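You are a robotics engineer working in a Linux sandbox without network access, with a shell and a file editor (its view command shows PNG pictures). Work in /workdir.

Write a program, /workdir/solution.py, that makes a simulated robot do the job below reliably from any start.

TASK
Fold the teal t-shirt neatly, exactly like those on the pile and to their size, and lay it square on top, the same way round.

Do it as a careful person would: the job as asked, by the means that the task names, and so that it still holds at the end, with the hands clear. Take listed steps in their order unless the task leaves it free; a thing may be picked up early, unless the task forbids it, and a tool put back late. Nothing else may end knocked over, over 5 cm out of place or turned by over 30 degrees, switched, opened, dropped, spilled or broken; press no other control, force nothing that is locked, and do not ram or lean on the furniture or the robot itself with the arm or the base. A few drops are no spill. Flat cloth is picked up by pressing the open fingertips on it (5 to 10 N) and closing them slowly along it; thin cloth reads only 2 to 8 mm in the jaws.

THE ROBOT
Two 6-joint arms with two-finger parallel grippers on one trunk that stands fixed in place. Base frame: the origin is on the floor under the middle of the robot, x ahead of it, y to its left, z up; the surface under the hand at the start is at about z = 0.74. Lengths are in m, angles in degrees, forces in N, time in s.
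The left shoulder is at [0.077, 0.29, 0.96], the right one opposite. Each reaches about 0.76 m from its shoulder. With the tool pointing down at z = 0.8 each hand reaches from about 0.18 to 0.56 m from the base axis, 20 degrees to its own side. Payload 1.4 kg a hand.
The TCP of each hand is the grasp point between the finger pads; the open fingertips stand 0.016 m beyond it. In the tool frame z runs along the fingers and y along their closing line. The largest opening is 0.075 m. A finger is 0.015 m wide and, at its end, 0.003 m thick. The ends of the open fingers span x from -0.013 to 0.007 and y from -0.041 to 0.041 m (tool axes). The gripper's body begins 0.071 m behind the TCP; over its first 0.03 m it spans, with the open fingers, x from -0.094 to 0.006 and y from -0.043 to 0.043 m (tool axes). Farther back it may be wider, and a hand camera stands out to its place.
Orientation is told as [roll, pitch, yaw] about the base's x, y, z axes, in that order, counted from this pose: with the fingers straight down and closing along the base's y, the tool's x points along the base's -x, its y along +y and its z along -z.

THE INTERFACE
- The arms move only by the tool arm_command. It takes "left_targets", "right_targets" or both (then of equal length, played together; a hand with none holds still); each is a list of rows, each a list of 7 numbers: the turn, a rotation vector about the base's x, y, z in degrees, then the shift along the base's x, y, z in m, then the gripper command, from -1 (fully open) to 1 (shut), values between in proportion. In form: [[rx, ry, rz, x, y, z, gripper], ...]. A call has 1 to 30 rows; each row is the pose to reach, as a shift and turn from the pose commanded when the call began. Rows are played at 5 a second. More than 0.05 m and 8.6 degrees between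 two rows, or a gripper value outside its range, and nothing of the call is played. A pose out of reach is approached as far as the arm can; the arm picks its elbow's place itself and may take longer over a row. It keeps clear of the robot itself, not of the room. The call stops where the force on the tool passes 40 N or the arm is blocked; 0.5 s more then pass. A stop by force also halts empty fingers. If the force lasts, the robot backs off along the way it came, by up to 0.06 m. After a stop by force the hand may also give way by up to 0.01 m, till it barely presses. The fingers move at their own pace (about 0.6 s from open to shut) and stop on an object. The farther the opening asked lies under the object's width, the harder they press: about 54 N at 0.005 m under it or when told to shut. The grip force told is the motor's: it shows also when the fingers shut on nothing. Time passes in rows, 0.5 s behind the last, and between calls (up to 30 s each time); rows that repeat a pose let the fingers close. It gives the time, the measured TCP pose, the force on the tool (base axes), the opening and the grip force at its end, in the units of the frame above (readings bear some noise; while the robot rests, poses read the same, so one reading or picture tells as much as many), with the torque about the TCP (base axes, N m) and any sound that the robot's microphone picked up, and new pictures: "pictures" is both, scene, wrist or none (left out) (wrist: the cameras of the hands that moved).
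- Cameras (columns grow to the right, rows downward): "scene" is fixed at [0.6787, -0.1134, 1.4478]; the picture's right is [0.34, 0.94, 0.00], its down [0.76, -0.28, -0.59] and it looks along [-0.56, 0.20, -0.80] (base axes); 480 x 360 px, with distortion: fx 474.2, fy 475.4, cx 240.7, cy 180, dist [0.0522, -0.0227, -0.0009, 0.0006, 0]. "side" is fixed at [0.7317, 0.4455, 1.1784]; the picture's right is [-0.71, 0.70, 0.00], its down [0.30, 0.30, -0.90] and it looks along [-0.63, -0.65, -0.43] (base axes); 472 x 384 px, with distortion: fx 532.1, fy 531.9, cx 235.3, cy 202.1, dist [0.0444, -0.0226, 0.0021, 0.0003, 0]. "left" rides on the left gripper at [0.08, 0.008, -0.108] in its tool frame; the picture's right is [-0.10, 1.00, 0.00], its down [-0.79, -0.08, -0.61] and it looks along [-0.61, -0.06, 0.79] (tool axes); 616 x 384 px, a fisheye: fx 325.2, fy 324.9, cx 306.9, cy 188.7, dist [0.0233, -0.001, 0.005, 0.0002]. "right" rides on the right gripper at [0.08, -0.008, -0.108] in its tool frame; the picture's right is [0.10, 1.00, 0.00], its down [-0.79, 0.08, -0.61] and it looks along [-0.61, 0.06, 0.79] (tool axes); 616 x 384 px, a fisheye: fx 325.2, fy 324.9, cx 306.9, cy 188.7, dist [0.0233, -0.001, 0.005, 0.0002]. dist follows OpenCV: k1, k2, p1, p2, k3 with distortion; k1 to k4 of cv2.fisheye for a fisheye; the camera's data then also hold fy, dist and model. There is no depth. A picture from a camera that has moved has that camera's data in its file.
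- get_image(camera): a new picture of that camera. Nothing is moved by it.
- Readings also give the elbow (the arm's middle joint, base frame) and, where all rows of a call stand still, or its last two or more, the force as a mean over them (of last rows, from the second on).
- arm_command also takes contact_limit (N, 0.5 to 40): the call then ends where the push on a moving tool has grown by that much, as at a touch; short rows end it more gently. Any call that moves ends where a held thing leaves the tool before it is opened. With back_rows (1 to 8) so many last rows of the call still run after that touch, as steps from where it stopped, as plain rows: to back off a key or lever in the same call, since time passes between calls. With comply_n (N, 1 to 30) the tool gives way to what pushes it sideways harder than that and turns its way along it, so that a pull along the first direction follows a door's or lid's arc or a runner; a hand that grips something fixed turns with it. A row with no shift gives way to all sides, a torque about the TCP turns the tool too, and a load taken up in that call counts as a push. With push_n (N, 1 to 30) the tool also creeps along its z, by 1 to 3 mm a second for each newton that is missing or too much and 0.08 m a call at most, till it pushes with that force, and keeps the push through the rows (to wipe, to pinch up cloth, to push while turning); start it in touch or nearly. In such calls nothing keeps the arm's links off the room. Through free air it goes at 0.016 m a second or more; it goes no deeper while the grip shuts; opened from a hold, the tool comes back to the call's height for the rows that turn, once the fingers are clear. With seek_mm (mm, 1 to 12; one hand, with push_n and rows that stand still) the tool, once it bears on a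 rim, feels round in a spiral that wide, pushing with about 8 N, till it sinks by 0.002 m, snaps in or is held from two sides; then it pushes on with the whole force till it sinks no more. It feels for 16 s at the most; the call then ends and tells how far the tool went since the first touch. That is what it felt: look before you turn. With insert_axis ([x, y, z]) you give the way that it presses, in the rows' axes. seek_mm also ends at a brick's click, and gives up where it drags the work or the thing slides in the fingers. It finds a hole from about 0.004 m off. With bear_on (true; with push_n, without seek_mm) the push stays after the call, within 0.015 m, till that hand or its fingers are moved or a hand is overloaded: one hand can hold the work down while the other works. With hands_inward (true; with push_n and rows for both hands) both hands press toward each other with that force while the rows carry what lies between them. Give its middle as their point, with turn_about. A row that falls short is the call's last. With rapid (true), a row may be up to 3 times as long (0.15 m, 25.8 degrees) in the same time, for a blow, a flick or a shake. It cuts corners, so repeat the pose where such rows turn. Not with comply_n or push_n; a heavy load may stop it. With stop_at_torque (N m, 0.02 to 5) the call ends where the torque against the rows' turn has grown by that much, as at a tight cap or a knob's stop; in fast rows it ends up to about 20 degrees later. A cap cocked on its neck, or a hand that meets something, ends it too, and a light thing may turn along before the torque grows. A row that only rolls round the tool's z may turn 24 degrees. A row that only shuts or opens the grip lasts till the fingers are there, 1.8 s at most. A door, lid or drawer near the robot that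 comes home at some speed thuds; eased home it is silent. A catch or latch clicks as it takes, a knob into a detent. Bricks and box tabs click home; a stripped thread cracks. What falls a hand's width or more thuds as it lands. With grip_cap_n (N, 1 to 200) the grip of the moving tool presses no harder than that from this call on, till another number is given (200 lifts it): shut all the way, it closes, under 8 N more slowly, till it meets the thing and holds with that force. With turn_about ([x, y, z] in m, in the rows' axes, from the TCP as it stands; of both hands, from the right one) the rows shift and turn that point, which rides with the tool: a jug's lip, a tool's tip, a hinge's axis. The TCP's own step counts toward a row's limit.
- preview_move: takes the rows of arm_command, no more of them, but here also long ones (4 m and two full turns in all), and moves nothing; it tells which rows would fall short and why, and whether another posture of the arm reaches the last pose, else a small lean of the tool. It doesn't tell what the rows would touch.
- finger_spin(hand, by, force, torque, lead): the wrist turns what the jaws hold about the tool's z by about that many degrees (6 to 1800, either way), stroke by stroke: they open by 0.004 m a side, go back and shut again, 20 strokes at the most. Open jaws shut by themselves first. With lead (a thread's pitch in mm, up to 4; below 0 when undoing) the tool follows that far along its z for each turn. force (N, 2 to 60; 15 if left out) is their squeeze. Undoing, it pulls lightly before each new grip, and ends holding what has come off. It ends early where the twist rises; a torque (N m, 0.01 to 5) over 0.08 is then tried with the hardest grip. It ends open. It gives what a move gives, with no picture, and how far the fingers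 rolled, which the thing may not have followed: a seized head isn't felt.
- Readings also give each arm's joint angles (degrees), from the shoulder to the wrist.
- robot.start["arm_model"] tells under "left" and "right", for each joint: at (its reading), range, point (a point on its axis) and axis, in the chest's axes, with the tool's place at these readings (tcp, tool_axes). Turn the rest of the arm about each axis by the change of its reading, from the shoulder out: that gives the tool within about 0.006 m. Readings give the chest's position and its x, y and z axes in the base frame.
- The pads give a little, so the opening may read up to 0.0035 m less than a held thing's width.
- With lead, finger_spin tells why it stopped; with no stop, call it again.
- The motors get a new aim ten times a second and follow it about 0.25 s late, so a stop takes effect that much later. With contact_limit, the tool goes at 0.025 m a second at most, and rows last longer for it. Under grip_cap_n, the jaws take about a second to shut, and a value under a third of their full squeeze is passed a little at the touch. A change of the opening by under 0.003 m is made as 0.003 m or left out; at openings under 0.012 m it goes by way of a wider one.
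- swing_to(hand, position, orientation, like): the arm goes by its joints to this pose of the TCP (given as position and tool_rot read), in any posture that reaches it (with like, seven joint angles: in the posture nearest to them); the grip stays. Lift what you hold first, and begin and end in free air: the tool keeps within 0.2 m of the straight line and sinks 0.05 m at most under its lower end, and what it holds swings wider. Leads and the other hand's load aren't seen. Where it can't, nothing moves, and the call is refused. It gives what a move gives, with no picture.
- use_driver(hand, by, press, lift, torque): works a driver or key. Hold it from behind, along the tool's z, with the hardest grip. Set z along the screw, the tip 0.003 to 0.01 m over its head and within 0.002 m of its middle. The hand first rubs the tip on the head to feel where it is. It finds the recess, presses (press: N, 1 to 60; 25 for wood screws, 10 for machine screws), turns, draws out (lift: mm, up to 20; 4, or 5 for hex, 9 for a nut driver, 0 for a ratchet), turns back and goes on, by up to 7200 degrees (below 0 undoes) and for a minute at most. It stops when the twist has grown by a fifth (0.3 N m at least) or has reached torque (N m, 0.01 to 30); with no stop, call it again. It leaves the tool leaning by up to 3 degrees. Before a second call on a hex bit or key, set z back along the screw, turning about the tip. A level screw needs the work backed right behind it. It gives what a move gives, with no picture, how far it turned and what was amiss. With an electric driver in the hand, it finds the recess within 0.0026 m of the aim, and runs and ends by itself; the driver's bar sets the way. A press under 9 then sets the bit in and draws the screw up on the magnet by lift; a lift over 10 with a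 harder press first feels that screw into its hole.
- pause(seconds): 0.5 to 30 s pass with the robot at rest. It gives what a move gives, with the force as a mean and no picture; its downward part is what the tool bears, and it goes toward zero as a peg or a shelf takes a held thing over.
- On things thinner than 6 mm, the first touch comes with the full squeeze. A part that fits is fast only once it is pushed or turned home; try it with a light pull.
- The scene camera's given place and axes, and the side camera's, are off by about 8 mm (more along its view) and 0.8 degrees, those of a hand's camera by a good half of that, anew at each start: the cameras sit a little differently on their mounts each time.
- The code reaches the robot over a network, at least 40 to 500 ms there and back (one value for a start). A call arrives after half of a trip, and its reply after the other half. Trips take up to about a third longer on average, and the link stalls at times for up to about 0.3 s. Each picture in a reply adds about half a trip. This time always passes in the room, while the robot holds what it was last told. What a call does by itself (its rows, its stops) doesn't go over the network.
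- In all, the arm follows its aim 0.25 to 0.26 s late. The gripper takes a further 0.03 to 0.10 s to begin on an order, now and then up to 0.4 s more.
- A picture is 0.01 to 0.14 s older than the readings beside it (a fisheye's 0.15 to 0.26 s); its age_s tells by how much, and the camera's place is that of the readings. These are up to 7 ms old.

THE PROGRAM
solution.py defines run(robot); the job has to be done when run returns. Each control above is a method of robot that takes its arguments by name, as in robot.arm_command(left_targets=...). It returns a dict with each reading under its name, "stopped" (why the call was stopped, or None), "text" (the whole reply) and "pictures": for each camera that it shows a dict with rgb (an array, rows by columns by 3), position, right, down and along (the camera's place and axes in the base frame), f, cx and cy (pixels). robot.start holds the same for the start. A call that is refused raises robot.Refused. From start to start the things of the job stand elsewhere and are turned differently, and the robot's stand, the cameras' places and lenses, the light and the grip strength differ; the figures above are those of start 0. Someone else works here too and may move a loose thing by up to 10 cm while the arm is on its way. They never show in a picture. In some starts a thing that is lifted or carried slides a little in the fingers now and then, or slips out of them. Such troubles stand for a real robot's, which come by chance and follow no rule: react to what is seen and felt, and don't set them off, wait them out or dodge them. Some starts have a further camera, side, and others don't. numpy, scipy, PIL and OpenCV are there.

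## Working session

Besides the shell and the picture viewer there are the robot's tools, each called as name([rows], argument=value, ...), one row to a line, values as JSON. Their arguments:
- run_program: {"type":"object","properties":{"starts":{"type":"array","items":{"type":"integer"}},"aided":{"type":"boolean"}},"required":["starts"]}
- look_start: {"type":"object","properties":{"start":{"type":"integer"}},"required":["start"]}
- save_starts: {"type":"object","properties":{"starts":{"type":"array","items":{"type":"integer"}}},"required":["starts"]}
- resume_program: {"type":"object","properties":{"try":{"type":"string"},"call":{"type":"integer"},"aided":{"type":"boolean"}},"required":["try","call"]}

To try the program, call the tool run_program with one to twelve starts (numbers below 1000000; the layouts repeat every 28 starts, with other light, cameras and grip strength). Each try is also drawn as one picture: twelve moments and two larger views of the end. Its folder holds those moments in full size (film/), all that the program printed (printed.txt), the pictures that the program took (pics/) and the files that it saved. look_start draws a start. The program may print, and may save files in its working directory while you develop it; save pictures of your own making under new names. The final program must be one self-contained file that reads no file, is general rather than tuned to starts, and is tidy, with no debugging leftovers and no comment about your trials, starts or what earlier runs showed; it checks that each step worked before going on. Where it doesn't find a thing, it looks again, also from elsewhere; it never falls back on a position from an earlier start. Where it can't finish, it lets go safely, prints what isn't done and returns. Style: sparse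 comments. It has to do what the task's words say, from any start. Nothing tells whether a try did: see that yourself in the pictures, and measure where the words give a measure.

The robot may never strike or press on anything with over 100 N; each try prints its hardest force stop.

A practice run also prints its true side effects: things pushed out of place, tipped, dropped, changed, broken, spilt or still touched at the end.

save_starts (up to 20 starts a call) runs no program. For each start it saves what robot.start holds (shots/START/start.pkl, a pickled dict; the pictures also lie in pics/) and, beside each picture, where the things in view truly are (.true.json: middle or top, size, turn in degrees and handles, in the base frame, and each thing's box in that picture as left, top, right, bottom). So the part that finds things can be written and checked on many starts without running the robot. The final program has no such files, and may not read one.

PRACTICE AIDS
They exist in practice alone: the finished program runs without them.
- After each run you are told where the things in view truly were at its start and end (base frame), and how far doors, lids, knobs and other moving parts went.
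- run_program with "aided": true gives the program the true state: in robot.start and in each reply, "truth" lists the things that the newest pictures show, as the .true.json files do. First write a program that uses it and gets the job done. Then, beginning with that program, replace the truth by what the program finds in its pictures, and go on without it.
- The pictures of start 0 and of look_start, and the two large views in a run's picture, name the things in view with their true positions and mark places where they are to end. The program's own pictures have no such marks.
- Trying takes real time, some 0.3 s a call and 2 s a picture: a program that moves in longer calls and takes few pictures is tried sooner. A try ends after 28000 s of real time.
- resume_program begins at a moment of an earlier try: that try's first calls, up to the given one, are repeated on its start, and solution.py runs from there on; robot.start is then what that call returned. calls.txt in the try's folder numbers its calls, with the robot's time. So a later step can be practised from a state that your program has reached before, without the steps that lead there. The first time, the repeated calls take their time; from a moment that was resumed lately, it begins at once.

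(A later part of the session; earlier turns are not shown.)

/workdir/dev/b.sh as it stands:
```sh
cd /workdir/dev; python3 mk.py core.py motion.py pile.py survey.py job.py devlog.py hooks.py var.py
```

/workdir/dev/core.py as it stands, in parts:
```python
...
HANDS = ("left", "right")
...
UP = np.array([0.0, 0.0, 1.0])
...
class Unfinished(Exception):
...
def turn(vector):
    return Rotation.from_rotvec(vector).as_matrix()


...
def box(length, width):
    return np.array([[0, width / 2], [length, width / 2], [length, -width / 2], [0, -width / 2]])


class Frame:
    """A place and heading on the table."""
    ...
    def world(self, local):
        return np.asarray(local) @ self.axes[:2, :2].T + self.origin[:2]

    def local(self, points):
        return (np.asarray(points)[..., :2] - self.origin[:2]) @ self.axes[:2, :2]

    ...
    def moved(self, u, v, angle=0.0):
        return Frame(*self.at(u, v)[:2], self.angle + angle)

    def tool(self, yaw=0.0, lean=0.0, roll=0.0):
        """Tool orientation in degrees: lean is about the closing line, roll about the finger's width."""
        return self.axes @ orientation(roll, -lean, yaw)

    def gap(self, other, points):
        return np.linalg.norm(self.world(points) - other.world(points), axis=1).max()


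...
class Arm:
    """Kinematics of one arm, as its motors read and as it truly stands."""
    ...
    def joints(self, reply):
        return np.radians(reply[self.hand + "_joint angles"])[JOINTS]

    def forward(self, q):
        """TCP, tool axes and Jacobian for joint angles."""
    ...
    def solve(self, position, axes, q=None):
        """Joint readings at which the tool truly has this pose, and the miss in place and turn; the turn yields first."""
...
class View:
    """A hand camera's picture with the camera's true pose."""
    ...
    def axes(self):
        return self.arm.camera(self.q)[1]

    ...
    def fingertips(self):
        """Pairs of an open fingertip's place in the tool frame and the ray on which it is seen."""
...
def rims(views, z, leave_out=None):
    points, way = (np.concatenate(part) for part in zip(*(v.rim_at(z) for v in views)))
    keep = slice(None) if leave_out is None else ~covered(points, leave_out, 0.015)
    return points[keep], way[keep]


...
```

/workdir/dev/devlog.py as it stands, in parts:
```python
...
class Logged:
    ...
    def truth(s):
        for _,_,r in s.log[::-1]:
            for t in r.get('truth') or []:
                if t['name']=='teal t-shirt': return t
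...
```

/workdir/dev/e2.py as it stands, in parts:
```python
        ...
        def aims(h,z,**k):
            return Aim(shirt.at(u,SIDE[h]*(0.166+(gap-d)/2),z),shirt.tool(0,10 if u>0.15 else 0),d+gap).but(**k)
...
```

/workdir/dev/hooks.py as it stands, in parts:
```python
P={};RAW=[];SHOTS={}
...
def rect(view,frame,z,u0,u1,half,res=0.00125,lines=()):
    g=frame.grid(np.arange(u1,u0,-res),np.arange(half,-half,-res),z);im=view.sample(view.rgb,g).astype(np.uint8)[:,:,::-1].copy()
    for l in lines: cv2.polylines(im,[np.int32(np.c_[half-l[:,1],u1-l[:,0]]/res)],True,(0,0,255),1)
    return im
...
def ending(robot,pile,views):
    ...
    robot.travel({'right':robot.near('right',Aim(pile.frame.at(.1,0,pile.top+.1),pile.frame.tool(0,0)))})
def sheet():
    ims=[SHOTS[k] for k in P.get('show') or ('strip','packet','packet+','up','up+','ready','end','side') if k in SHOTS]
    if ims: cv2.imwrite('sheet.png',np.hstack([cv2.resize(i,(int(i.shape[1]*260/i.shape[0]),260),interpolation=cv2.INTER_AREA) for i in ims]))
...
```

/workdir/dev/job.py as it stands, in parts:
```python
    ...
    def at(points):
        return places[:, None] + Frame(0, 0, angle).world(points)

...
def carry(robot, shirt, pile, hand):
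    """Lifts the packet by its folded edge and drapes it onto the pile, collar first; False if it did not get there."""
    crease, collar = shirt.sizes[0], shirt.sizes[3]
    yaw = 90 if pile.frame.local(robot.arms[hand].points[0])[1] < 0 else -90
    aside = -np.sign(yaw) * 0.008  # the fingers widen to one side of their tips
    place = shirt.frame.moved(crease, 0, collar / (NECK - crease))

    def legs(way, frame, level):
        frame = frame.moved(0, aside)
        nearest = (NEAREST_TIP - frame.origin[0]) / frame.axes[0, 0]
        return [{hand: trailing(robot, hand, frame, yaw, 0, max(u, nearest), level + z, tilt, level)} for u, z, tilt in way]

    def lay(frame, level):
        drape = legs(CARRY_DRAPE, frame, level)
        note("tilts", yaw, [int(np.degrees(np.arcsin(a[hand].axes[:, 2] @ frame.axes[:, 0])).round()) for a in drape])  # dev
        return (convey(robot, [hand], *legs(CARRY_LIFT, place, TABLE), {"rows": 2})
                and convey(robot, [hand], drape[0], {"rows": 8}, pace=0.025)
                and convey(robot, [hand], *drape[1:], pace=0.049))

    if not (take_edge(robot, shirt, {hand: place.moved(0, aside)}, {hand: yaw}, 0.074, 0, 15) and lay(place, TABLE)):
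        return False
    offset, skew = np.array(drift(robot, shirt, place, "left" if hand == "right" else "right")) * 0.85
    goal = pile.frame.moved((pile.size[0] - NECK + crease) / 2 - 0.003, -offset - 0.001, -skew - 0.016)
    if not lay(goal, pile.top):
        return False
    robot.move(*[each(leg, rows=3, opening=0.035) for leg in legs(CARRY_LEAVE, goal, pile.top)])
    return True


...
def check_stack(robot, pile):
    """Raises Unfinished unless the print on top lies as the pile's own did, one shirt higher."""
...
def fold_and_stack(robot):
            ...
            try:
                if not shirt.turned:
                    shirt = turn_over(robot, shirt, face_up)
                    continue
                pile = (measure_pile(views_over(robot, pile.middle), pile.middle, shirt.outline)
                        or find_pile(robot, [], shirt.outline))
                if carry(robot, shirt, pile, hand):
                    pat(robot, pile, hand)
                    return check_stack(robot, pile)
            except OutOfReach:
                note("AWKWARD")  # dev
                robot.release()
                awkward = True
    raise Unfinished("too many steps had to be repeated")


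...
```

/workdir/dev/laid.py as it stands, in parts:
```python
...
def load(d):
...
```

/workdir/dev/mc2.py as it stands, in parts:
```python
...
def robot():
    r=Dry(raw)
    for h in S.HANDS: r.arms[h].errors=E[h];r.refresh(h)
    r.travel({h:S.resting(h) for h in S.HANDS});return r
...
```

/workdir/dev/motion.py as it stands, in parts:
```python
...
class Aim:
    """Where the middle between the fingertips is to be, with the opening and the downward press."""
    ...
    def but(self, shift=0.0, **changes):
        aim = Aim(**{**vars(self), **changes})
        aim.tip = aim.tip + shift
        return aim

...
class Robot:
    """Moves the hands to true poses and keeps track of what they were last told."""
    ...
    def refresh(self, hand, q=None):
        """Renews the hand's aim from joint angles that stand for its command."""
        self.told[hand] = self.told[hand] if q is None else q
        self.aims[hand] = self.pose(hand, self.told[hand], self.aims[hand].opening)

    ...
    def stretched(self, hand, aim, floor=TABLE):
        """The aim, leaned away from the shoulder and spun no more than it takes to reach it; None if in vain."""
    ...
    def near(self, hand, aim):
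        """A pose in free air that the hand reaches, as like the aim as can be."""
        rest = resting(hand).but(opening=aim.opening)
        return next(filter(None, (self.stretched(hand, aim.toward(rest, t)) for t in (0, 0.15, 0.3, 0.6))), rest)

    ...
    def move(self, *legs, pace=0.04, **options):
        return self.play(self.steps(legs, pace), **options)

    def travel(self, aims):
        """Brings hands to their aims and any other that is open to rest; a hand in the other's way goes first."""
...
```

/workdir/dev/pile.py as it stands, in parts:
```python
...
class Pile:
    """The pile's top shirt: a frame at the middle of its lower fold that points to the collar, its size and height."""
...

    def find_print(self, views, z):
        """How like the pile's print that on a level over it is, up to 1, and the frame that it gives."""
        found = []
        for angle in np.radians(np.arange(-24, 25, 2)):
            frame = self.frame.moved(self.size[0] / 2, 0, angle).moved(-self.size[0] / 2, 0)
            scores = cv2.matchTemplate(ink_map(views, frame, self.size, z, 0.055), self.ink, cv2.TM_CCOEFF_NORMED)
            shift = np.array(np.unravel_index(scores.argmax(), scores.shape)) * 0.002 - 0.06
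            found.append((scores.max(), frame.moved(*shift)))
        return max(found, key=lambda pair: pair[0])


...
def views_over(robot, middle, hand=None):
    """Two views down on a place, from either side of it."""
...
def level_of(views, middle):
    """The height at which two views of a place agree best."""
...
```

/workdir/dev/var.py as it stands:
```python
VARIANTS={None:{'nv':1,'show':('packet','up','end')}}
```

```bash
cd /workdir/dev; grep -v '^ ' ../runs/050_start11/trace.txt | tail -22 | cut -c1-230
cat > rs.py <<'E'
import sys,pickle,base64,re,zlib,numpy as np
d,call,exp='/workdir/runs/'+sys.argv[1],int(sys.argv[2]),sys.argv[3]
def note(*a):pass
exec(''.join(open('/workdir/dev/'+n).read() for n in ('core.py','motion.py','pile.py','survey.py')))
L=pickle.load(open(d+'/log.pkl','rb'));st=L[0][2];arms={h:Arm(st,h) for h in HANDS};told={}
for h,a in arms.items():
    q=a.joints(st);p,R,_=a.forward(q)
    for name,kw,r in L[1:call+1]:
        if h+'_targets' in kw:
            row=np.array(kw[h+'_targets'][-1]);p=p+row[3:6];R=turn(np.radians(row[:3]))@R;q=a.joints(r)
    told[h]=a.solve(p,R,q)[0];print(h,np.degrees(told[h]-q).round(1))
E=dict(pickle.load(open(d+'/errors.pkl','rb')))
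for h in HANDS: arms[h].errors=E[h]
T=open(d+'/trace.txt').read();o,a,size,top=re.search(r'PILEF (\[.*?\]) (\S+) (\[.*?\]) (\S+)',T).groups();n=0
for l in T.split('\n'):
    if l[:1]=='#': n=int(l[1:].split()[0])
    if l.startswith('> pile'): at=n
def view(n,h='right'): return View(L[n][2],arms[h])
pv=[view(i) for i in range(at+1) if 'right' in (L[i][2].get('pictures') or {})][-2:]
pile=Pile(Frame(*eval(o),float(a)),np.array(eval(size)),float(top),pv)
s={k:v for k,v in st.items() if k not in('pictures','truth','text')};s['pictures']={h:{k:v for k,v in st['pictures'][h].items() if k!='rgb'} for h in HANDS}
data=base64.b64encode(zlib.compress(pickle.dumps((s,E,told,(eval(o),float(a),eval(size),float(top),pile.ink))))).decode()
src=''.join(open('/workdir/dev/'+n).read() for n in ('core.py','motion.py','pile.py','survey.py','job.py','devlog.py','hooks.py'))
src+='''
import base64,zlib
def experiment(raw):
    RAW.append(raw);s,E,told,(o,a,size,top,ink)=_pickle.loads(zlib.decompress(base64.b64decode(%r)))
    now=raw.start;raw.start=s;robot=Robot(raw);robot.reply={**s,**now};raw.start=now
    for h in HANDS: robot.arms[h].errors=E[h];robot.refresh(h,told[h])
    pile=Pile.__new__(Pile);pile.frame,pile.size,pile.top,pile.ink=Frame(*o,a),np.array(size),top,ink;pile.middle=pile.frame.at(size[0]/2,0,top);pile.outline=pile.frame.world(box(*size))
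    try: trial(robot,pile)
    finally: P['show']=list(SHOTS);sheet()
'''%data+open(exp).read()
compile(src,'s','exec');open('/workdir/solution.py','w').write(src)
E
cat > x1.py <<'E'
def gauge(robot,pile,name):
    views=views_over(robot,pile.middle+0.02*UP);top=level_of(views,pile.middle);like,frame=pile.find_print(views,top);t=RAW[0].truth()
    L=lambda p:(pile.frame.local(np.array(p))*1e3).round().astype(int).tolist()
    p=max([t for _,_,r in RAW[0].log for t in r.get('truth') or [] if t['name'].startswith('folded')][::-1],key=lambda t:t['centre'][2])
    SHOTS[name]=np.hstack([rect(v,pile.frame,pile.top+0.02,-0.05,0.26,0.14,0.001,[box(*pile.size)]) for v in views[:P.get('nv',1)]])
    print(name,'like %.2f h %.0f'%(like,(top-pile.top)*1e3),'print',L(frame.at(0,0)),L(frame.at(pile.size[0],0)),'true c',L(t['centre']),'neck',L(t['neck']),'cor',L(t['corners']),'top',t['top_z'],'pile',L(p['centre']),p['yaw'])
    return frame
def stroke(robot,pile,hand,spot,way,press,depth=0.01,yaw=0):
    aim=robot.stretched(hand,Aim([*spot[:2],pile.top+depth],pile.frame.tool(yaw)))
    robot.travel({hand:robot.near(hand,aim.but(0.06*UP))})
    end=aim.but(way)
    robot.move({hand:aim.but(0.025*UP)},{hand:aim.but(press=press),'rows':4},{'rows':2},{hand:end.but(press=press),'rows':6},{'rows':2},{hand:end.but(0.012*UP),'rows':3},{hand:robot.near(hand,end.but(0.06*UP))})
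def trial(robot,pile):
    f=gauge(robot,pile,'a')
    for k in 'bc':
        u=0.75*pile.size[0];way=pile.frame.at(u,0)-f.at(u,0);way=pile.frame.axes[:,1]*(way@pile.frame.axes[:,1])
        stroke(robot,pile,'right',f.at(u,0),way,2);f=gauge(robot,pile,k)
E
python3 rs.py 050_start11 104 x1.py
```

```text
#93 arm_command t=250.3 wall 34  | r n10 [0.313, -0.298, 0.828] F[1, -2, -1] w7.4 g7
#94 arm_command t=252.7 wall 21  | r n9 [0.275, -0.294, 0.924] F[-1, -1, -2] w35.3 g0
#95 arm_command t=258.3 wall 32  | r n25 [0.457, -0.302, 0.871] F[-4, 0, -2] w75.1 g0
#96 arm_command t=261.6 wall 25  | r n14 [0.442, -0.358, 0.873] F[-2, 0, -1] w75.1 g0
#97 arm_command t=265.2 wall 28  | r n15 [0.395, -0.284, 0.872] F[-3, 0, -2] w75.1 g0
#98 arm_command t=268.6 wall 26  | r n14 [0.379, -0.339, 0.873] F[-1, 0, -2] w75.1 g0
#99 arm_command t=272.2 wall 24  | r n15 [0.33, -0.265, 0.873] F[0, 0, -1] w75.1 g0
#100 arm_command t=275.6 wall 22  | r n14 [0.315, -0.321, 0.873] F[0, 2, -2] w75.1 g0
#101 arm_command t=278.9 wall 2  | r n14 [0.389, -0.336, 1.021] F[-4, -1, -2] w75.1 g0
#102 arm_command t=279.9 wall 2  | r n2 [0.388, -0.336, 1.021] F[-2, -1, -2] w75.1 g0
#103 arm_command t=285.4 wall 3  | r n24 [0.398, -0.301, 1.026] F[1, 1, -1] w75.1 g0
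#104 arm_command t=286.4 wall 2  | r n2 [0.399, -0.301, 1.026] F[-2, 1, 0] w75.1 g0
#105 arm_command t=290.1 wall 3  | r n15 [0.308, -0.494, 1.066] F[2, -1, 0] w75.1 g0
#106 arm_command t=293.5 wall 3  | l n14 [0.409, -0.068, 0.896] F[-4, 4, 0] w75.1 g0
#107 get_image t=None wall 1 
> PILEF [0.28668258885918885, -0.28711776958886037] -0.3026448933726006 [0.21042327614604242, 0.1816089385907758] 0.792
> PILE err [-10. -10.] -0.3 [210. 182.] 0.792
> TRUE end top 0.845 c [12, 5] neck [106, -28] cor [[100, -97], [91, 124], [-58, 69], [-101, -81]] own [[132, 23], [100, -18], [57, 36], [104, 95]] 0.29 moved [-0. -0.]
> CHECK 0.93 0.032 [  8. -15.] -8.0 0.036
Traceback (most recent call last):
<run_path>.Unfinished: the shirt lies 4 cm out of line with the pile

left [-0.1 -0.9  1.2 -0.7  0.2 -0.3]
right [-0.1  0.   0.2 -0.1 -0.3  0.3]
```

resume_program(try="050_start11", call=104, aided=true)

```text
start 11: the program ran to its end; ended at 337 s after 16 calls; force stops 0; side effects: none; picture: runs/057_start11/film.png
truly, at the start (base frame, m): teal t-shirt middle [0.457, 0.138, 0.742], its own corners (two of the hem, then the upper outer ends) [[0.275, -0.081, 0.742], [0.191, 0.241, 0.742], [0.504, 0.412, 0.743], [0.632, -0.077, 0.743]], the middle of its top edge [0.653, 0.19, 0.742], 100% lying open; folded teal t-shirt middle [0.4, -0.312, 0.792], turned -107.0 degrees; folded teal t-shirt middle [0.408, -0.32, 0.771], turned -106.0 degrees; folded teal t-shirt middle [0.404, -0.312, 0.75], turned -108.0 degrees
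truly, at the end (base frame, m): teal t-shirt middle [0.415, -0.307, 0.812], its own corners (two of the hem, then the upper outer ends) [[0.534, -0.328, 0.812], [0.493, -0.35, 0.825], [0.465, -0.287, 0.815], [0.526, -0.251, 0.756]], the middle of its top edge [0.501, -0.355, 0.841], 28% lying open; folded teal t-shirt middle [0.4, -0.312, 0.792], turned -107.0 degrees; folded teal t-shirt middle [0.408, -0.32, 0.771], turned -106.0 degrees; folded teal t-shirt middle [0.404, -0.312, 0.75], turned -108.0 degrees
a like 0.93 h 34 print [9, -1] [217, -30] true c [128, 15] neck [222, -18] cor [[216, -86], [206, 135], [57, 79], [15, -72]] top 0.845 pile [116, 10] -107.0
b like 0.95 h 36 print [11, 0] [221, -22] true c [128, 18] neck [224, -6] cor [[214, -82], [201, 138], [62, 84], [17, -72]] top 0.842 pile [116, 10] -107.0
c like 0.95 h 36 print [12, -1] [222, -16] true c [128, 19] neck [225, -1] cor [[216, -78], [199, 142], [37, 63], [19, -72]] top 0.843 pile [116, 10] -107.0
```

View /workdir/runs/057_start11/sheet.png

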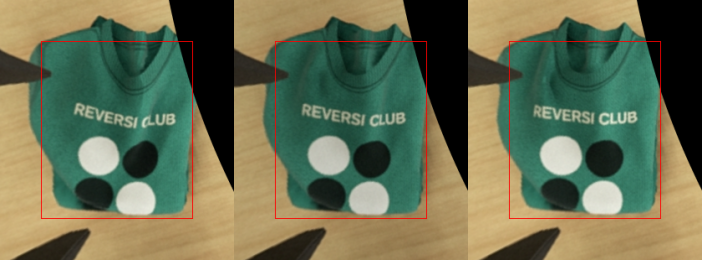

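```bash
cd /workdir; grep -v '^ ' runs/057_start11/trace.txt | cut -c1-150
```

```text
#1 arm_command t=291.9 wall 2  | r n24 [0.388, -0.335, 1.024] F[-1, -1, 1] w75.1 g0
#2 arm_command t=292.9 wall 1  | r n2 [0.388, -0.335, 1.024] F[0, 0, 1] w75.1 g0
#3 arm_command t=298.4 wall 5  | r n24 [0.399, -0.3, 1.027] F[-1, 1, 0] w75.1 g0
#4 arm_command t=299.4 wall 2  | r n2 [0.399, -0.3, 1.027] F[-1, 0, -1] w75.1 g0
#5 arm_command t=302.6 wall 1  | r n11 [0.446, -0.354, 0.886] F[-6, 1, -1] w75.1 g0
#6 arm_command t=307.2 wall 24  | r n20 [0.452, -0.335, 0.876] F[0, 0, -1] w75.1 g0
#7 arm_command t=310.6 wall 2  | r n14 [0.391, -0.336, 1.018] F[-2, 0, -1] w75.1 g0
#8 arm_command t=311.5 wall 2  | r n2 [0.391, -0.336, 1.018] F[1, 0, 0] w75.1 g0
#9 arm_command t=317.0 wall 2  | r n24 [0.399, -0.3, 1.027] F[-1, 1, 1] w75.1 g0
#10 arm_command t=318.0 wall 2  | r n2 [0.399, -0.3, 1.027] F[0, 1, 1] w75.1 g0
#11 arm_command t=321.2 wall 1  | r n11 [0.45, -0.349, 0.887] F[-3, 1, -1] w75.1 g0
#12 arm_command t=325.8 wall 25  | r n20 [0.456, -0.334, 0.876] F[-2, 0, -2] w75.1 g0
#13 arm_command t=329.2 wall 3  | r n14 [0.391, -0.336, 1.018] F[-2, 0, -2] w75.1 g0
#14 arm_command t=330.1 wall 2  | r n2 [0.391, -0.336, 1.018] F[1, 0, 0] w75.1 g0
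#15 arm_command t=335.8 wall 3  | r n24 [0.399, -0.301, 1.027] F[2, 0, 3] w75.1 g0
#16 arm_command t=336.8 wall 2  | r n2 [0.398, -0.301, 1.027] F[0, 0, 0] w75.1 g0
```

```bash
cd /workdir/dev; for r in 048_start9 047_start11 049_start16; do echo $r; grep -v '^ ' ../runs/$r/trace.txt | grep -B5 -A5 'get_image' | tail -11 | cut -c1-210; done; python3 rs.py 048_start9 $(( $(grep 'get_image' ../runs/048_start9/trace.txt | tail -1 | sed 's/#\([0-9]*\).*/\1/') - 3 )) x1.py
```

```text
048_start9
#163 arm_command t=523.5 wall 1  | r n2 [0.515, -0.355, 1.021] F[2, -1, 1] w74.9 g0
#164 arm_command t=529.4 wall 2  | r n24 [0.518, -0.32, 1.034] F[0, 0, 1] w74.9 g0
#165 arm_command t=530.6 wall 1  | r n2 [0.518, -0.32, 1.034] F[-1, -1, -1] w74.9 g0
#166 arm_command t=534.9 wall 1  | r n15 [0.309, -0.498, 1.067] F[2, 0, 0] w74.9 g0
#167 arm_command t=538.7 wall 1  | l n15 [0.537, -0.093, 0.908] F[-9, 4, -1] w74.9 g0
#168 get_image t=None wall 1 
> PILEF [0.40689945621033036, -0.323799546553574] -0.13453340307685294 [0.20642051894175054, 0.1798325875266545] 0.796
> PILE err [-13.  -6.] 0.3 [206. 180.] 0.796
> TRUE end top 0.836 c [-10, -1] neck [94, -26] cor [[85, -94], [95, 69], [-103, 78], [-114, -70]] own [[98, 9], [74, -14], [44, 27], [35, -59]] 0.24 moved [-0. -0.]
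> CHECK 0.94 0.036 [ -3. -12.] -4.0 0.021
047_start11
#112 arm_command t=304.4 wall 1  | r n2 [0.392, -0.335, 1.014] F[3, 0, 2] w75.1 g0
#113 arm_command t=309.9 wall 3  | r n24 [0.399, -0.3, 1.025] F[3, 0, 2] w75.1 g0
#114 arm_command t=310.9 wall 2  | r n2 [0.398, -0.3, 1.024] F[0, 1, 2] w75.1 g0
#115 arm_command t=314.6 wall 2  | r n15 [0.313, -0.495, 1.064] F[2, -1, 1] w75.1 g0
#116 arm_command t=318.0 wall 2  | l n14 [0.405, -0.066, 0.894] F[-4, 2, 0] w74.9 g0
#117 get_image t=None wall 1 
> PILEF [0.2830065566923312, -0.2824630727099425] -0.3362710079783247 [0.21257865093528514, 0.1826832013573146] 0.79
> PILE err [-13. -10.] -2.3 [213. 183.] 0.79
> TRUE end top 0.837 c [2, 4] neck [108, -17] cor [[96, -103], [94, 101], [-91, 92], [-97, -79]] own [[105, 32], [103, -27], [53, 45], [58, -26]] 0.28 moved [-1. -0.]
> CHECK 0.95 0.034 [  9. -13.] -6.0 0.03
Traceback (most recent call last):
049_start16
#101 arm_command t=288.9 wall 2  | r n2 [0.548, -0.343, 1.006] F[1, 0, -1] w74.5 g0
#102 arm_command t=294.8 wall 4  | r n24 [0.553, -0.304, 1.025] F[2, 0, 2] w74.5 g0
#103 arm_command t=295.9 wall 2  | r n2 [0.553, -0.304, 1.025] F[-2, 1, 1] w74.5 g0
#104 arm_command t=299.8 wall 2  | r n15 [0.305, -0.485, 1.063] F[2, -1, 1] w74.5 g0
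#105 arm_command t=303.5 wall 2  | l n15 [0.571, -0.069, 0.902] F[-11, 5, -1] w75.0 g0
#106 get_image t=None wall 1 
> PILEF [0.45882093380585504, -0.36990431072126423] 0.4185722401295567 [0.21063936313919004, 0.1824477389923469] 0.796
> PILE err [-7. -7.] 1.0 [211. 182.] 0.796
> TRUE end top 0.838 c [-14, 2] neck [102, -18] cor [[-122, -81], [90, -106], [91, 102], [-84, 70]] own [[59, 74], [74, -35], [53, 34], [46, 21]] 0.29 moved [-0. -0.]
> CHECK 0.97 0.032 [  5. -13.] -6.0 0.028
left [ 0.1 -0.8  0.5 -0.3  0.6 -0.1]
right [-0.2  0.1  0.6 -0.5 -0.3  0.3]
```

resume_program(try="048_start9", call=165, aided=true)

```text
start 9: the program ran to its end; ended at 588 s after 16 calls; force stops 0; side effects: none; picture: runs/058_start9/film.png
truly, at the start (base frame, m): teal t-shirt middle [0.464, 0.131, 0.742], its own corners (two of the hem, then the upper outer ends) [[0.25, -0.057, 0.742], [0.218, 0.275, 0.742], [0.554, 0.394, 0.743], [0.603, -0.109, 0.743]], the middle of its top edge [0.666, 0.151, 0.742], 100% lying open; folded teal t-shirt middle [0.523, -0.334, 0.792], turned -98.0 degrees; folded teal t-shirt middle [0.533, -0.343, 0.771], turned -97.0 degrees; folded teal t-shirt middle [0.527, -0.338, 0.75], turned -100.0 degrees
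truly, at the end (base frame, m): teal t-shirt middle [0.513, -0.332, 0.815], its own corners (two of the hem, then the upper outer ends) [[0.622, -0.337, 0.81], [0.594, -0.358, 0.813], [0.57, -0.309, 0.816], [0.55, -0.396, 0.811]], the middle of its top edge [0.614, -0.367, 0.82], 24% lying open; folded teal t-shirt middle [0.523, -0.334, 0.792], turned -98.0 degrees; folded teal t-shirt middle [0.533, -0.343, 0.771], turned -97.0 degrees; folded teal t-shirt middle [0.527, -0.338, 0.75], turned -100.0 degrees
a like 0.95 h 34 print [-3, -5] [203, -19] true c [107, 4] neck [210, -21] cor [[201, -89], [212, 74], [14, 84], [2, -64]] top 0.836 pile [116, 5] -98.0
b like 0.95 h 34 print [-2, -3] [203, -17] true c [106, 5] neck [210, -16] cor [[202, -87], [210, 80], [15, 86], [2, -64]] top 0.836 pile [116, 5] -98.0
c like 0.95 h 36 print [-2, -3] [203, -17] true c [106, 6] neck [211, -15] cor [[201, -86], [210, 81], [15, 86], [2, -64]] top 0.836 pile [116, 5] -98.0
```

```bash
cd /workdir/dev; python3 - <<'E'
s=open('x1.py').read();s=s[:s.index('def trial')]
open('x0.py','w').write(s)
open('x1.py','w').write(s+'''
def trial(robot,pile):
    f=gauge(robot,pile,'a');P['nv']=1
    for k,(press,extra,u,yaw) in zip('bcd',((2,0.02,0.7,0),(5,0.02,0.7,0),(5,0.02,0.7,90))):
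        u=u*pile.size[0];side=pile.frame.axes[:,1];e=(pile.frame.at(u,0)-f.at(u,0))@side
        stroke(robot,pile,'right',f.at(u,-0.01*np.sign(e)),side*(e+np.sign(e)*extra),press,yaw=yaw);f=gauge(robot,pile,k)
''')
E
python3 rs.py 048_start9 165 x1.py
```

```text
left [ 0.1 -0.8  0.5 -0.3  0.6 -0.1]
right [-0.2  0.1  0.6 -0.5 -0.3  0.3]
```

resume_program(try="048_start9", call=165, aided=true)

```text
start 9: the program ran to its end; ended at 608 s after 22 calls; force stops 0; side effects: none; picture: runs/059_start9/film.png
truly, at the start (base frame, m): teal t-shirt middle [0.464, 0.131, 0.742], its own corners (two of the hem, then the upper outer ends) [[0.25, -0.057, 0.742], [0.218, 0.275, 0.742], [0.554, 0.394, 0.743], [0.603, -0.109, 0.743]], the middle of its top edge [0.666, 0.151, 0.742], 100% lying open; folded teal t-shirt middle [0.523, -0.334, 0.792], turned -98.0 degrees; folded teal t-shirt middle [0.533, -0.343, 0.771], turned -97.0 degrees; folded teal t-shirt middle [0.527, -0.338, 0.75], turned -100.0 degrees
truly, at the end (base frame, m): teal t-shirt middle [0.515, -0.326, 0.815], its own corners (two of the hem, then the upper outer ends) [[0.621, -0.333, 0.809], [0.594, -0.355, 0.812], [0.572, -0.294, 0.816], [0.553, -0.384, 0.811]], the middle of its top edge [0.61, -0.351, 0.804], 24% lying open; folded teal t-shirt middle [0.523, -0.334, 0.792], turned -98.0 degrees; folded teal t-shirt middle [0.533, -0.343, 0.771], turned -97.0 degrees; folded teal t-shirt middle [0.527, -0.338, 0.75], turned -100.0 degrees
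a like 0.95 h 34 print [-3, -5] [203, -19] true c [107, 4] neck [210, -21] cor [[201, -89], [212, 74], [14, 84], [2, -64]] top 0.836 pile [116, 5] -98.0
b like 0.95 h 38 print [0, 0] [206, 0] true c [107, 12] neck [211, -1] cor [[205, -71], [207, 94], [14, 85], [4, -63]] top 0.838 pile [116, 5] -98.0
c like 0.94 h 40 print [0, 0] [206, 0] true c [107, 12] neck [211, -1] cor [[205, -71], [207, 94], [14, 85], [4, -63]] top 0.837 pile [116, 5] -98.0
d like 0.95 h 38 print [0, 0] [206, 0] true c [107, 12] neck [205, 0] cor [[211, -67], [207, 94], [14, 85], [4, -63]] top 0.836 pile [116, 5] -98.0
```

View /workdir/runs/059_start9/sheet.png

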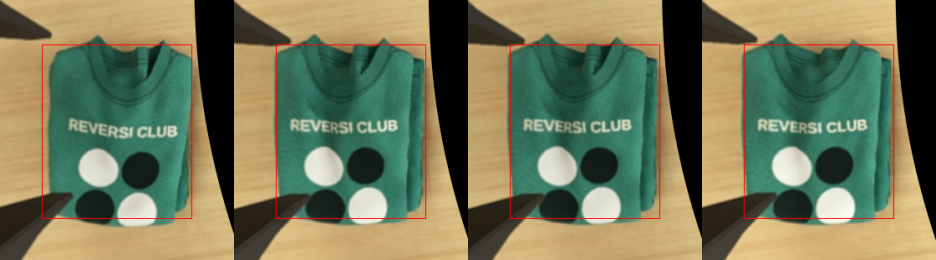

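```bash
cd /workdir/dev; (cat x0.py; cat <<'E'
def trial(robot,pile):
    P['nv']=1;U,V=pile.frame.axes[:,0],pile.frame.axes[:,1];L=pile.size[0]
    for k,(u,way) in zip('abcde',((.7,V*.035),(.5,U*.03),(.5,-U*.03),(.22,-V*.03),(.22,V*.03))):
        stroke(robot,pile,'right',pile.frame.at(u*L,0)-way/3,way,2);f=gauge(robot,pile,k)
        print('   own',(pile.frame.local(np.array(RAW[0].truth()['own_corners']))*1e3).round().astype(int).tolist())
E
) > x1.py; python3 rs.py 048_start9 165 x1.py
```

```text
left [ 0.1 -0.8  0.5 -0.3  0.6 -0.1]
right [-0.2  0.1  0.6 -0.5 -0.3  0.3]
```

resume_program(try="048_start9", call=165, aided=true)

```text
start 9: the program ran to its end; ended at 635 s after 30 calls; force stops 0; side effects: none; picture: runs/060_start9/film.png
truly, at the start (base frame, m): teal t-shirt middle [0.464, 0.131, 0.742], its own corners (two of the hem, then the upper outer ends) [[0.25, -0.057, 0.742], [0.218, 0.275, 0.742], [0.554, 0.394, 0.743], [0.603, -0.109, 0.743]], the middle of its top edge [0.666, 0.151, 0.742], 100% lying open; folded teal t-shirt middle [0.523, -0.334, 0.792], turned -98.0 degrees; folded teal t-shirt middle [0.533, -0.343, 0.771], turned -97.0 degrees; folded teal t-shirt middle [0.527, -0.338, 0.75], turned -100.0 degrees
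truly, at the end (base frame, m): teal t-shirt middle [0.515, -0.329, 0.815], its own corners (two of the hem, then the upper outer ends) [[0.622, -0.338, 0.811], [0.594, -0.357, 0.813], [0.573, -0.308, 0.816], [0.551, -0.395, 0.812]], the middle of its top edge [0.615, -0.358, 0.809], 24% lying open; folded teal t-shirt middle [0.523, -0.334, 0.792], turned -98.0 degrees; folded teal t-shirt middle [0.533, -0.343, 0.771], turned -97.0 degrees; folded teal t-shirt middle [0.527, -0.338, 0.75], turned -100.0 degrees
a like 0.94 h 38 print [0, 0] [206, -8] true c [108, 9] neck [209, -5] cor [[205, -76], [210, 89], [15, 86], [4, -64]] top 0.838 pile [116, 5] -98.0
   own [[215, 16], [191, -8], [160, 37], [152, -51]]
b like 0.95 h 38 print [10, 1] [216, -6] true c [111, 9] neck [211, -5] cor [[214, -73], [212, 90], [18, 89], [5, -62]] top 0.838 pile [116, 5] -98.0
   own [[215, 16], [191, -8], [165, 37], [153, -51]]
c like 0.88 h 38 print [0, -2] [206, -2] true c [109, 9] neck [211, -5] cor [[206, -78], [210, 90], [18, 89], [3, -62]] top 0.836 pile [116, 5] -98.0
   own [[215, 16], [191, -8], [162, 38], [153, -51]]
d like 0.92 h 36 print [2, -10] [208, -18] true c [108, 5] neck [212, -5] cor [[214, -80], [208, 88], [17, 85], [3, -66]] top 0.833 pile [116, 5] -98.0
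   own [[215, 15], [191, -8], [162, 37], [154, -53]]
e like 0.94 h 36 print [0, 0] [206, -8] true c [108, 9] neck [211, -6] cor [[210, -80], [210, 89], [17, 90], [1, -62]] top 0.833 pile [116, 5] -98.0
   own [[215, 15], [190, -8], [162, 38], [152, -51]]
```

View /workdir/runs/060_start9/sheet.png

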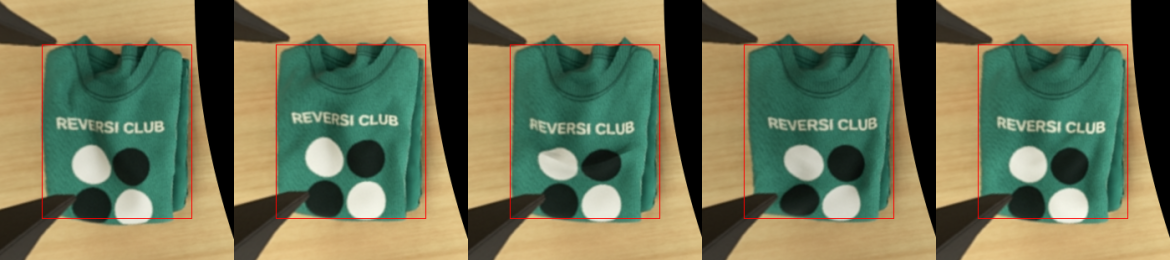

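```bash
cd /workdir/dev; cat > rot3.py <<'E'
import glob,re,sys,numpy as np
A=[]
for R in sys.argv[1:]:
    for d in sorted(glob.glob(f'/workdir/runs/{R}_start*'),key=lambda d:int(d.split('start')[1])):
        T=open(d+'/trace.txt').read()
        C=re.findall(r'CHECK (\S+) (\S+) \[\s*(\S+)\s+(\S+)\s*\] (\S+)',T);E=re.search(r'TRUE end top \S+ c (\[.*?\]) neck (\[.*?\]) cor (\[\[.*?\]\])',T)
        if not(C and E): continue
        C=C[-1];c,k,q=(np.array(eval(E[i])) for i in(1,2,3));o=np.argsort(q[:,0]);v,a=float(C[3]),np.radians(float(C[4]))
        A.append([v+105*a,v+42*a,v,c[1],k[1],q[o[2:],1].mean(),q[o[:2],1].mean(),q[o[2:],1].max(),q[o[2:],1].min()])
A=np.array(A);np.set_printoptions(suppress=True,precision=2,linewidth=200);print('pcollar p70 pmid | c neck shoulders fold left right');print(A.mean(0));print(A.std(0));print(np.corrcoef(A.T)[:3])
for j in(4,5):
    p=np.polyfit(A[:,0],A[:,j],1);print(p,np.std(A[:,j]-np.polyval(p,A[:,0])))
print(A[np.argsort(A[:,0])][np.r_[:10,-8:0]].round())
E
python3 rot3.py 045 047 048 049 050 054; grep -n "def check_stack" -A14 job.py; tail -5 job.py
```

```text
pcollar p70 pmid | c neck shoulders fold left right
[ -3.73  -3.38  -3.14   2.35  -0.49   1.8   -0.04  94.33 -90.72]
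[9.64 7.24 5.87 3.83 9.82 7.07 4.34 9.83 9.3 ]
[[1.   0.98 0.92 0.34 0.95 0.63 0.08 0.24 0.69]
 [0.98 1.   0.98 0.4  0.93 0.65 0.16 0.29 0.68]
 [0.92 0.98 1.   0.44 0.87 0.64 0.25 0.32 0.64]]
[0.96 3.1 ] 3.2073688117717785
[0.46 3.52] 5.515587490125188
[[ -30.  -21.  -15.    5.  -28.   14.   -6.  124.  -97.]
 [ -24.  -17.  -13.    4.  -17.   -1.    6.  101. -103.]
 [ -24.  -17.  -13.    2.  -18.   -2.   -6.  102. -106.]
 [ -23.  -19.  -16.   -3.  -16.  -10.   -1.   93. -112.]
 [ -22.  -15.  -11.    2.  -18.   -6.    3.   93. -105.]
 [ -20.  -17.  -16.   -1.  -17.   -8.    1.   80.  -96.]
 [ -20.  -17.  -16.   -7.  -17.  -12.  -12.   68.  -93.]
 [ -19.  -15.  -12.   -1.  -26.  -12.    4.   69.  -94.]
 [ -19.  -15.  -12.    0.  -15.   -6.    0.   91. -103.]
 [ -17.  -13.  -10.   -2.  -11.   -8.    0.   80.  -97.]
 [   7.    3.    0.    2.   11.    4.   -4.   93.  -84.]
 [   8.    5.    4.   10.   13.   16.    3.  107.  -76.]
 [   8.    5.    4.    5.    2.    6.    1.   90.  -79.]
 [   8.    5.    4.   -1.   10.   -5.    4.   79.  -89.]
 [   8.    8.    8.   -1.   12.    4.   -1.   99.  -91.]
 [   9.    5.    2.    7.   13.   15.   -1.  101.  -71.]
 [  10.    7.    6.    6.   17.   16.   -2.  110.  -79.]
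 [  11.    7.    4.    7.   17.   18.   -4.  114.  -79.]]
353:def check_stack(robot, pile):
354-    """Raises Unfinished unless the print on top lies as the pile's own did, one shirt higher."""
355-    views = views_over(robot, pile.middle + 0.02 * UP)
356-    top = level_of(views, pile.middle)
357-    ending(robot, pile, views)  # dev
358-    likeness, frame = pile.find_print(views, top)
359-    off = frame.gap(pile.frame, box(*pile.size))
360-    note("CHECK", round(likeness, 2), round(top - pile.top, 3), (pile.frame.local(frame.at(pile.size[0] / 2, 0)) * 1e3 - [pile.size[0] * 500, 0]).round(), np.degrees(frame.angle - pile.frame.angle).round(), round(off, 3))  # dev
361-    if top < pile.top + 0.012 or likeness < 0.45:
362-        raise Unfinished("the shirt does not lie smooth on top of the pile")
363-    if off > 0.03:
364-        raise Unfinished(f"the shirt lies {off * 100:.0f} cm out of line with the pile")
365-
366-
367-def fold_and_stack(robot):
    try:
        hands.release()
        hands.travel({hand: resting(hand) for hand in HANDS})
    except (Unfinished, robot.Refused) as trouble:
        print(f"The hands are not back at rest: {trouble}")
```

```bash
cd /workdir/dev; cat > ovh.py <<'E'
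import sys,re,pickle,cv2,glob,numpy as np
def note(*a):pass
exec(''.join(open('/workdir/dev/'+n).read() for n in ('core.py','motion.py','pile.py','survey.py')))
np.set_printoptions(suppress=True,linewidth=200,precision=1);A=[]
def overhang(views,frame,size,top,side):
    points,way=rims(views,top-0.012);u,v=frame.local(points).T
    keep=(u>0.6*size[0])&(u<size[0])&(side*way@frame.axes[:,1]>0.03)&(abs(side*v-size[1]/2)<0.05)
    return np.percentile(side*v[keep],80)-size[1]/2 if keep.sum()>5 else np.nan
for R in sys.argv[1:]:
  for d in sorted(glob.glob(f'/workdir/runs/{R}_start*'),key=lambda d:int(d.split('start')[1])):
    T=open(d+'/trace.txt').read();m=re.search(r'PILEF (\[.*?\]) (\S+) (\[.*?\]) (\S+)',T);C=re.findall(r'CHECK (\S+) (\S+) \[\s*(\S+)\s+(\S+)\s*\] (\S+)',T)
    if not(m and C): continue
    L=pickle.load(open(d+'/log.pkl','rb'));arms={h:Arm(L[0][2],h) for h in HANDS}
    for h,e in pickle.load(open(d+'/errors.pkl','rb')): arms[h].errors=e
    V=[View(r,arms['right']) for n,k,r in [x for x in L if x[0]=='arm_command' and 'right' in (x[2].get('pictures') or {})][-2:]]
    f,size,top=Frame(*eval(m[1]),float(m[2])),np.array(eval(m[3])),float(m[4])+float(C[-1][1])
    q=np.array(eval(re.search(r'TRUE end .* cor (\[\[.*?\]\])',T)[1]));o=np.argsort(q[:,0])
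    A.append([float(C[-1][3])+105*np.radians(float(C[-1][4]))]+[1e3*overhang(V,f,size,top,s) for s in(1,-1)]+[q[o[2:],1].max()-94,-q[o[2:],1].min()-94,int(R),int(d.split('start')[1])])
A=np.array(A);pickle.dump(A,open('/tmp/ovh.pkl','wb'))
for j in(1,2):
    print(A[np.argsort(A[:,j+2])][::2][:,[j+2,j]].T.round().astype(int))
print(A[np.abs(A[:,0])>12].round())
E
python3 ovh.py 045 047 048 049 050 054
```

```text
[[-26 -15 -14 -14 -11  -8  -7  -6  -5  -5  -4  -3  -3  -2  -1  -1  -1   0   1   1   2   2   4   5   6   7   7   7   8   9  10  11  15  20  30]
 [-10  -5  -7  -9  -2  -2   1   1   0  -2   0   0   0   0  -1   0   1   4   3   6  10   3  13   4   9  10  11   9   9  11  13   9  11  21  28]]
[[-32 -18 -17 -16 -15 -13 -13 -11 -10  -8  -6  -6  -6  -5  -5  -4  -3  -3  -2  -1  -1  -1   0   1   2   2   3   3   6   7   8   9  11  12  18]
 [-14 -11 -12  -6 -10   0  -7  -8  -6   0   2  -1  -2   0  -3  -2   0  -2   3   3   1  -3  -3   1   4   0   4   6   8   6   8  10   6  12  17]]
[[ -22.    2.    6.   -1.   11.   45.   18.]
 [ -20.   -7.    0.  -14.    2.   47.    9.]
 [ -24.   10.   10.    7.    9.   47.   11.]
 [ -19.   -6.    7.   -3.    9.   47.   22.]
 [ -19.  -10.   -3.  -25.    0.   48.    9.]
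 [ -14.    0.   11.   -1.   13.   48.   11.]
 [ -20.  -10.    2.  -26.   -1.   49.    8.]
 [ -24.   15.   12.    8.   12.   49.   16.]
 [ -17.   -9.    2.  -14.    3.   49.   24.]
 [ -30.   28.    6.   30.    3.   50.   11.]
 [ -13.    4.   12.   -3.   12.   50.   22.]
 [ -23.    1.   17.   -1.   18.   54. 2020.]]
```

```bash
cd /workdir/dev; cp job.py old/job_056.py; cp pile.py old/pile_056.py; python3 - <<'E'
s=open('pile.py').read()
a='''    def find_print(self, views, z):'''
b='''    def overhang(self, views, z, side):
        """How far the cloth on a level stands out over one side of the pile's collar end."""
        points, way = rims(views, z)
        u, v = (self.frame.local(points) * [1 / self.size[0], side] - [0, self.size[1] / 2]).T
        beside = (u > 0.6) & (u < 1) & (np.abs(v) < 0.05) & (side * way @ self.frame.axes[:, 1] > 0.03)
        return np.percentile(v[beside], 80) if beside.sum() > 5 else 0.0

'''
assert a in s;open('pile.py','w').write(s.replace(a,b+a))
s=open('job.py').read()
i,j=s.index('def check_stack'),s.index('def fold_and_stack')
new='''def stroke(robot, pile, hand, shift):
    """Draws the collar end of the shirt on the pile sideways with the open fingertips."""
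    way = shift + 0.018 * np.sign(shift)  # the arm and the cloth give this much first
    aim = robot.stretched(hand, Aim(pile.frame.at(0.7 * pile.size[0], -way / 2, pile.top + 0.01), pile.frame.tool()))
    if aim and robot.travel({hand: robot.near(hand, aim.but(0.06 * UP))}):
        end = aim.but(way * pile.frame.axes[:, 1])
        robot.move({hand: aim.but(0.025 * UP)}, {hand: aim.but(press=2), "rows": 4}, {"rows": 2},
                   {hand: end.but(press=2), "rows": 6}, {"rows": 2}, {hand: end.but(0.012 * UP), "rows": 3})
        robot.move({hand: robot.near(hand, robot.aims[hand].but(0.05 * UP, press=0))})


def square_up(robot, pile, hand):
    """Strokes the shirt into line; raises Unfinished unless its print then lies as the pile's own did, one shirt higher."""
    for strokes_left in (3, 2, 1, 0):
        views = views_over(robot, pile.middle + 0.02 * UP)
        top = level_of(views, pile.middle)
        likeness, frame = pile.find_print(views, top)
        looked(robot, pile, views, frame, likeness, top)  # dev
        if top < pile.top + 0.012 or likeness < 0.45:
            raise Unfinished("the shirt does not lie smooth on top of the pile")
        limits = [side * (0.015 - pile.overhang(views, top - 0.012, side)) for side in (1, -1)]
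        shift = np.median([-pile.frame.local(frame.at(pile.size[0], 0))[1], *limits])
        note("shift", round(shift * 1e3), np.round(limits, 3))  # dev
        if abs(shift) < 0.01 or not strokes_left:
            break
        stroke(robot, pile, hand, shift)
    off = frame.gap(pile.frame, box(*pile.size))
    ending(robot, pile, views)  # dev
    note("CHECK", round(likeness, 2), round(top - pile.top, 3), (pile.frame.local(frame.at(pile.size[0] / 2, 0)) * 1e3 - [pile.size[0] * 500, 0]).round(), np.degrees(frame.angle - pile.frame.angle).round(), round(off, 3))  # dev
    if off > 0.03:
        raise Unfinished(f"the shirt lies {off * 100:.0f} cm out of line with the pile")


'''
s=s[:i]+new+s[j:];s=s.replace('return check_stack(robot, pile)','return square_up(robot, pile, hand)')
a='''    if not lay(goal, pile.top):'''
s=s.replace(a,'''    goal = goal.moved(0, 0, np.radians(P.get("skew", 0)))  # dev\n'''+a)
open('job.py','w').write(s)
s=open('hooks.py').read()
s=s.replace('def sheet():','''def looked(robot,pile,views,frame,like,top):
    t=RAW[0].truth();k='look%d'%sum(n.startswith('look') for n in SHOTS);SHOTS[k]=rect(views[0],pile.frame,pile.top+0.02,-0.05,0.26,0.14,0.001,[box(*pile.size)])
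    p=max([t for _,_,r in RAW[0].log for t in r.get('truth') or [] if t['name'].startswith('folded')][::-1],key=lambda t:t['centre'][2])
    f=Frame(*p['centre'][:2],np.radians(p['yaw']+90));L=lambda k:(f.local(np.array(t[k]))*1e3).round().astype(int);q=L('corners');o=np.argsort(q[:,0])
    note('LOOK %.2f'%like,'print',round(pile.frame.local(frame.at(pile.size[0],0))[1]*1e3),'c',L('centre'),'neck',L('neck'),'sh',np.sort(q[o[2:],1]),'fold',np.sort(q[o[:2],1]),'hem',L('own_corners')[:2,1],'top',t['top_z'])
def sheet():''')
open('hooks.py','w').write(s)
open('var.py','w').write("VARIANTS={None:{'nv':1,'show':('look0','look1','look2','look3')},**{k:{'skew':5} for k in(0,2,6,19,24,25)},**{k:{'skew':-5} for k in(5,9,13,16,21,27)}}\n")
E
grep -n "def experiment" -A5 hooks.py; ./b.sh; cat sheets.py | head -20
```

```text
49:def experiment(raw):
50-    RAW.append(raw);P.update(VARIANTS.get(None,{}));P.update(VARIANTS.get(number(raw),{}))
51-    robot=Robot(raw)
52-    try: fold_and_stack(robot)
53-    finally: sheet();_pickle.dump([(h,a.errors) for h,a in robot.arms.items()],open('errors.pkl','wb'))
46 keys
import sys,glob,os,re,cv2,numpy as np
R=sys.argv[2] if len(sys.argv)>2 else sorted(os.listdir("/workdir/runs"))[-1][:3];pat=sys.argv[1] if len(sys.argv)>1 else 'TRUE end|SHIRT (strip|packet)'
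ds=sorted(glob.glob(f'/workdir/runs/{R}_start*'),key=lambda d:int(d.split('start')[1]));ims=[]
for d in ds:
    n=d.split('start')[1]
    if os.path.exists(d+'/trace.txt'):
        for l in open(d+'/trace.txt'):
            if re.search(pat+r'|Error|>.Unfinished',l): print(n,l.strip()[:210])
    if os.path.exists(d+'/sheet.png'):
        im=cv2.imread(d+'/sheet.png');cv2.putText(im,n,(3,18),0,0.7,(0,0,255),2);ims.append(im)
w=max(i.shape[1] for i in ims);c=max(1,2200//w);ims=[np.pad(i,((0,2),(0,w-i.shape[1]),(0,0))) for i in ims]
while len(ims)%c: ims.append(ims[0]*0)
cv2.imwrite('/tmp/g.png',np.vstack([np.hstack(ims[i:i+c]) for i in range(0,len(ims),c)]))
```

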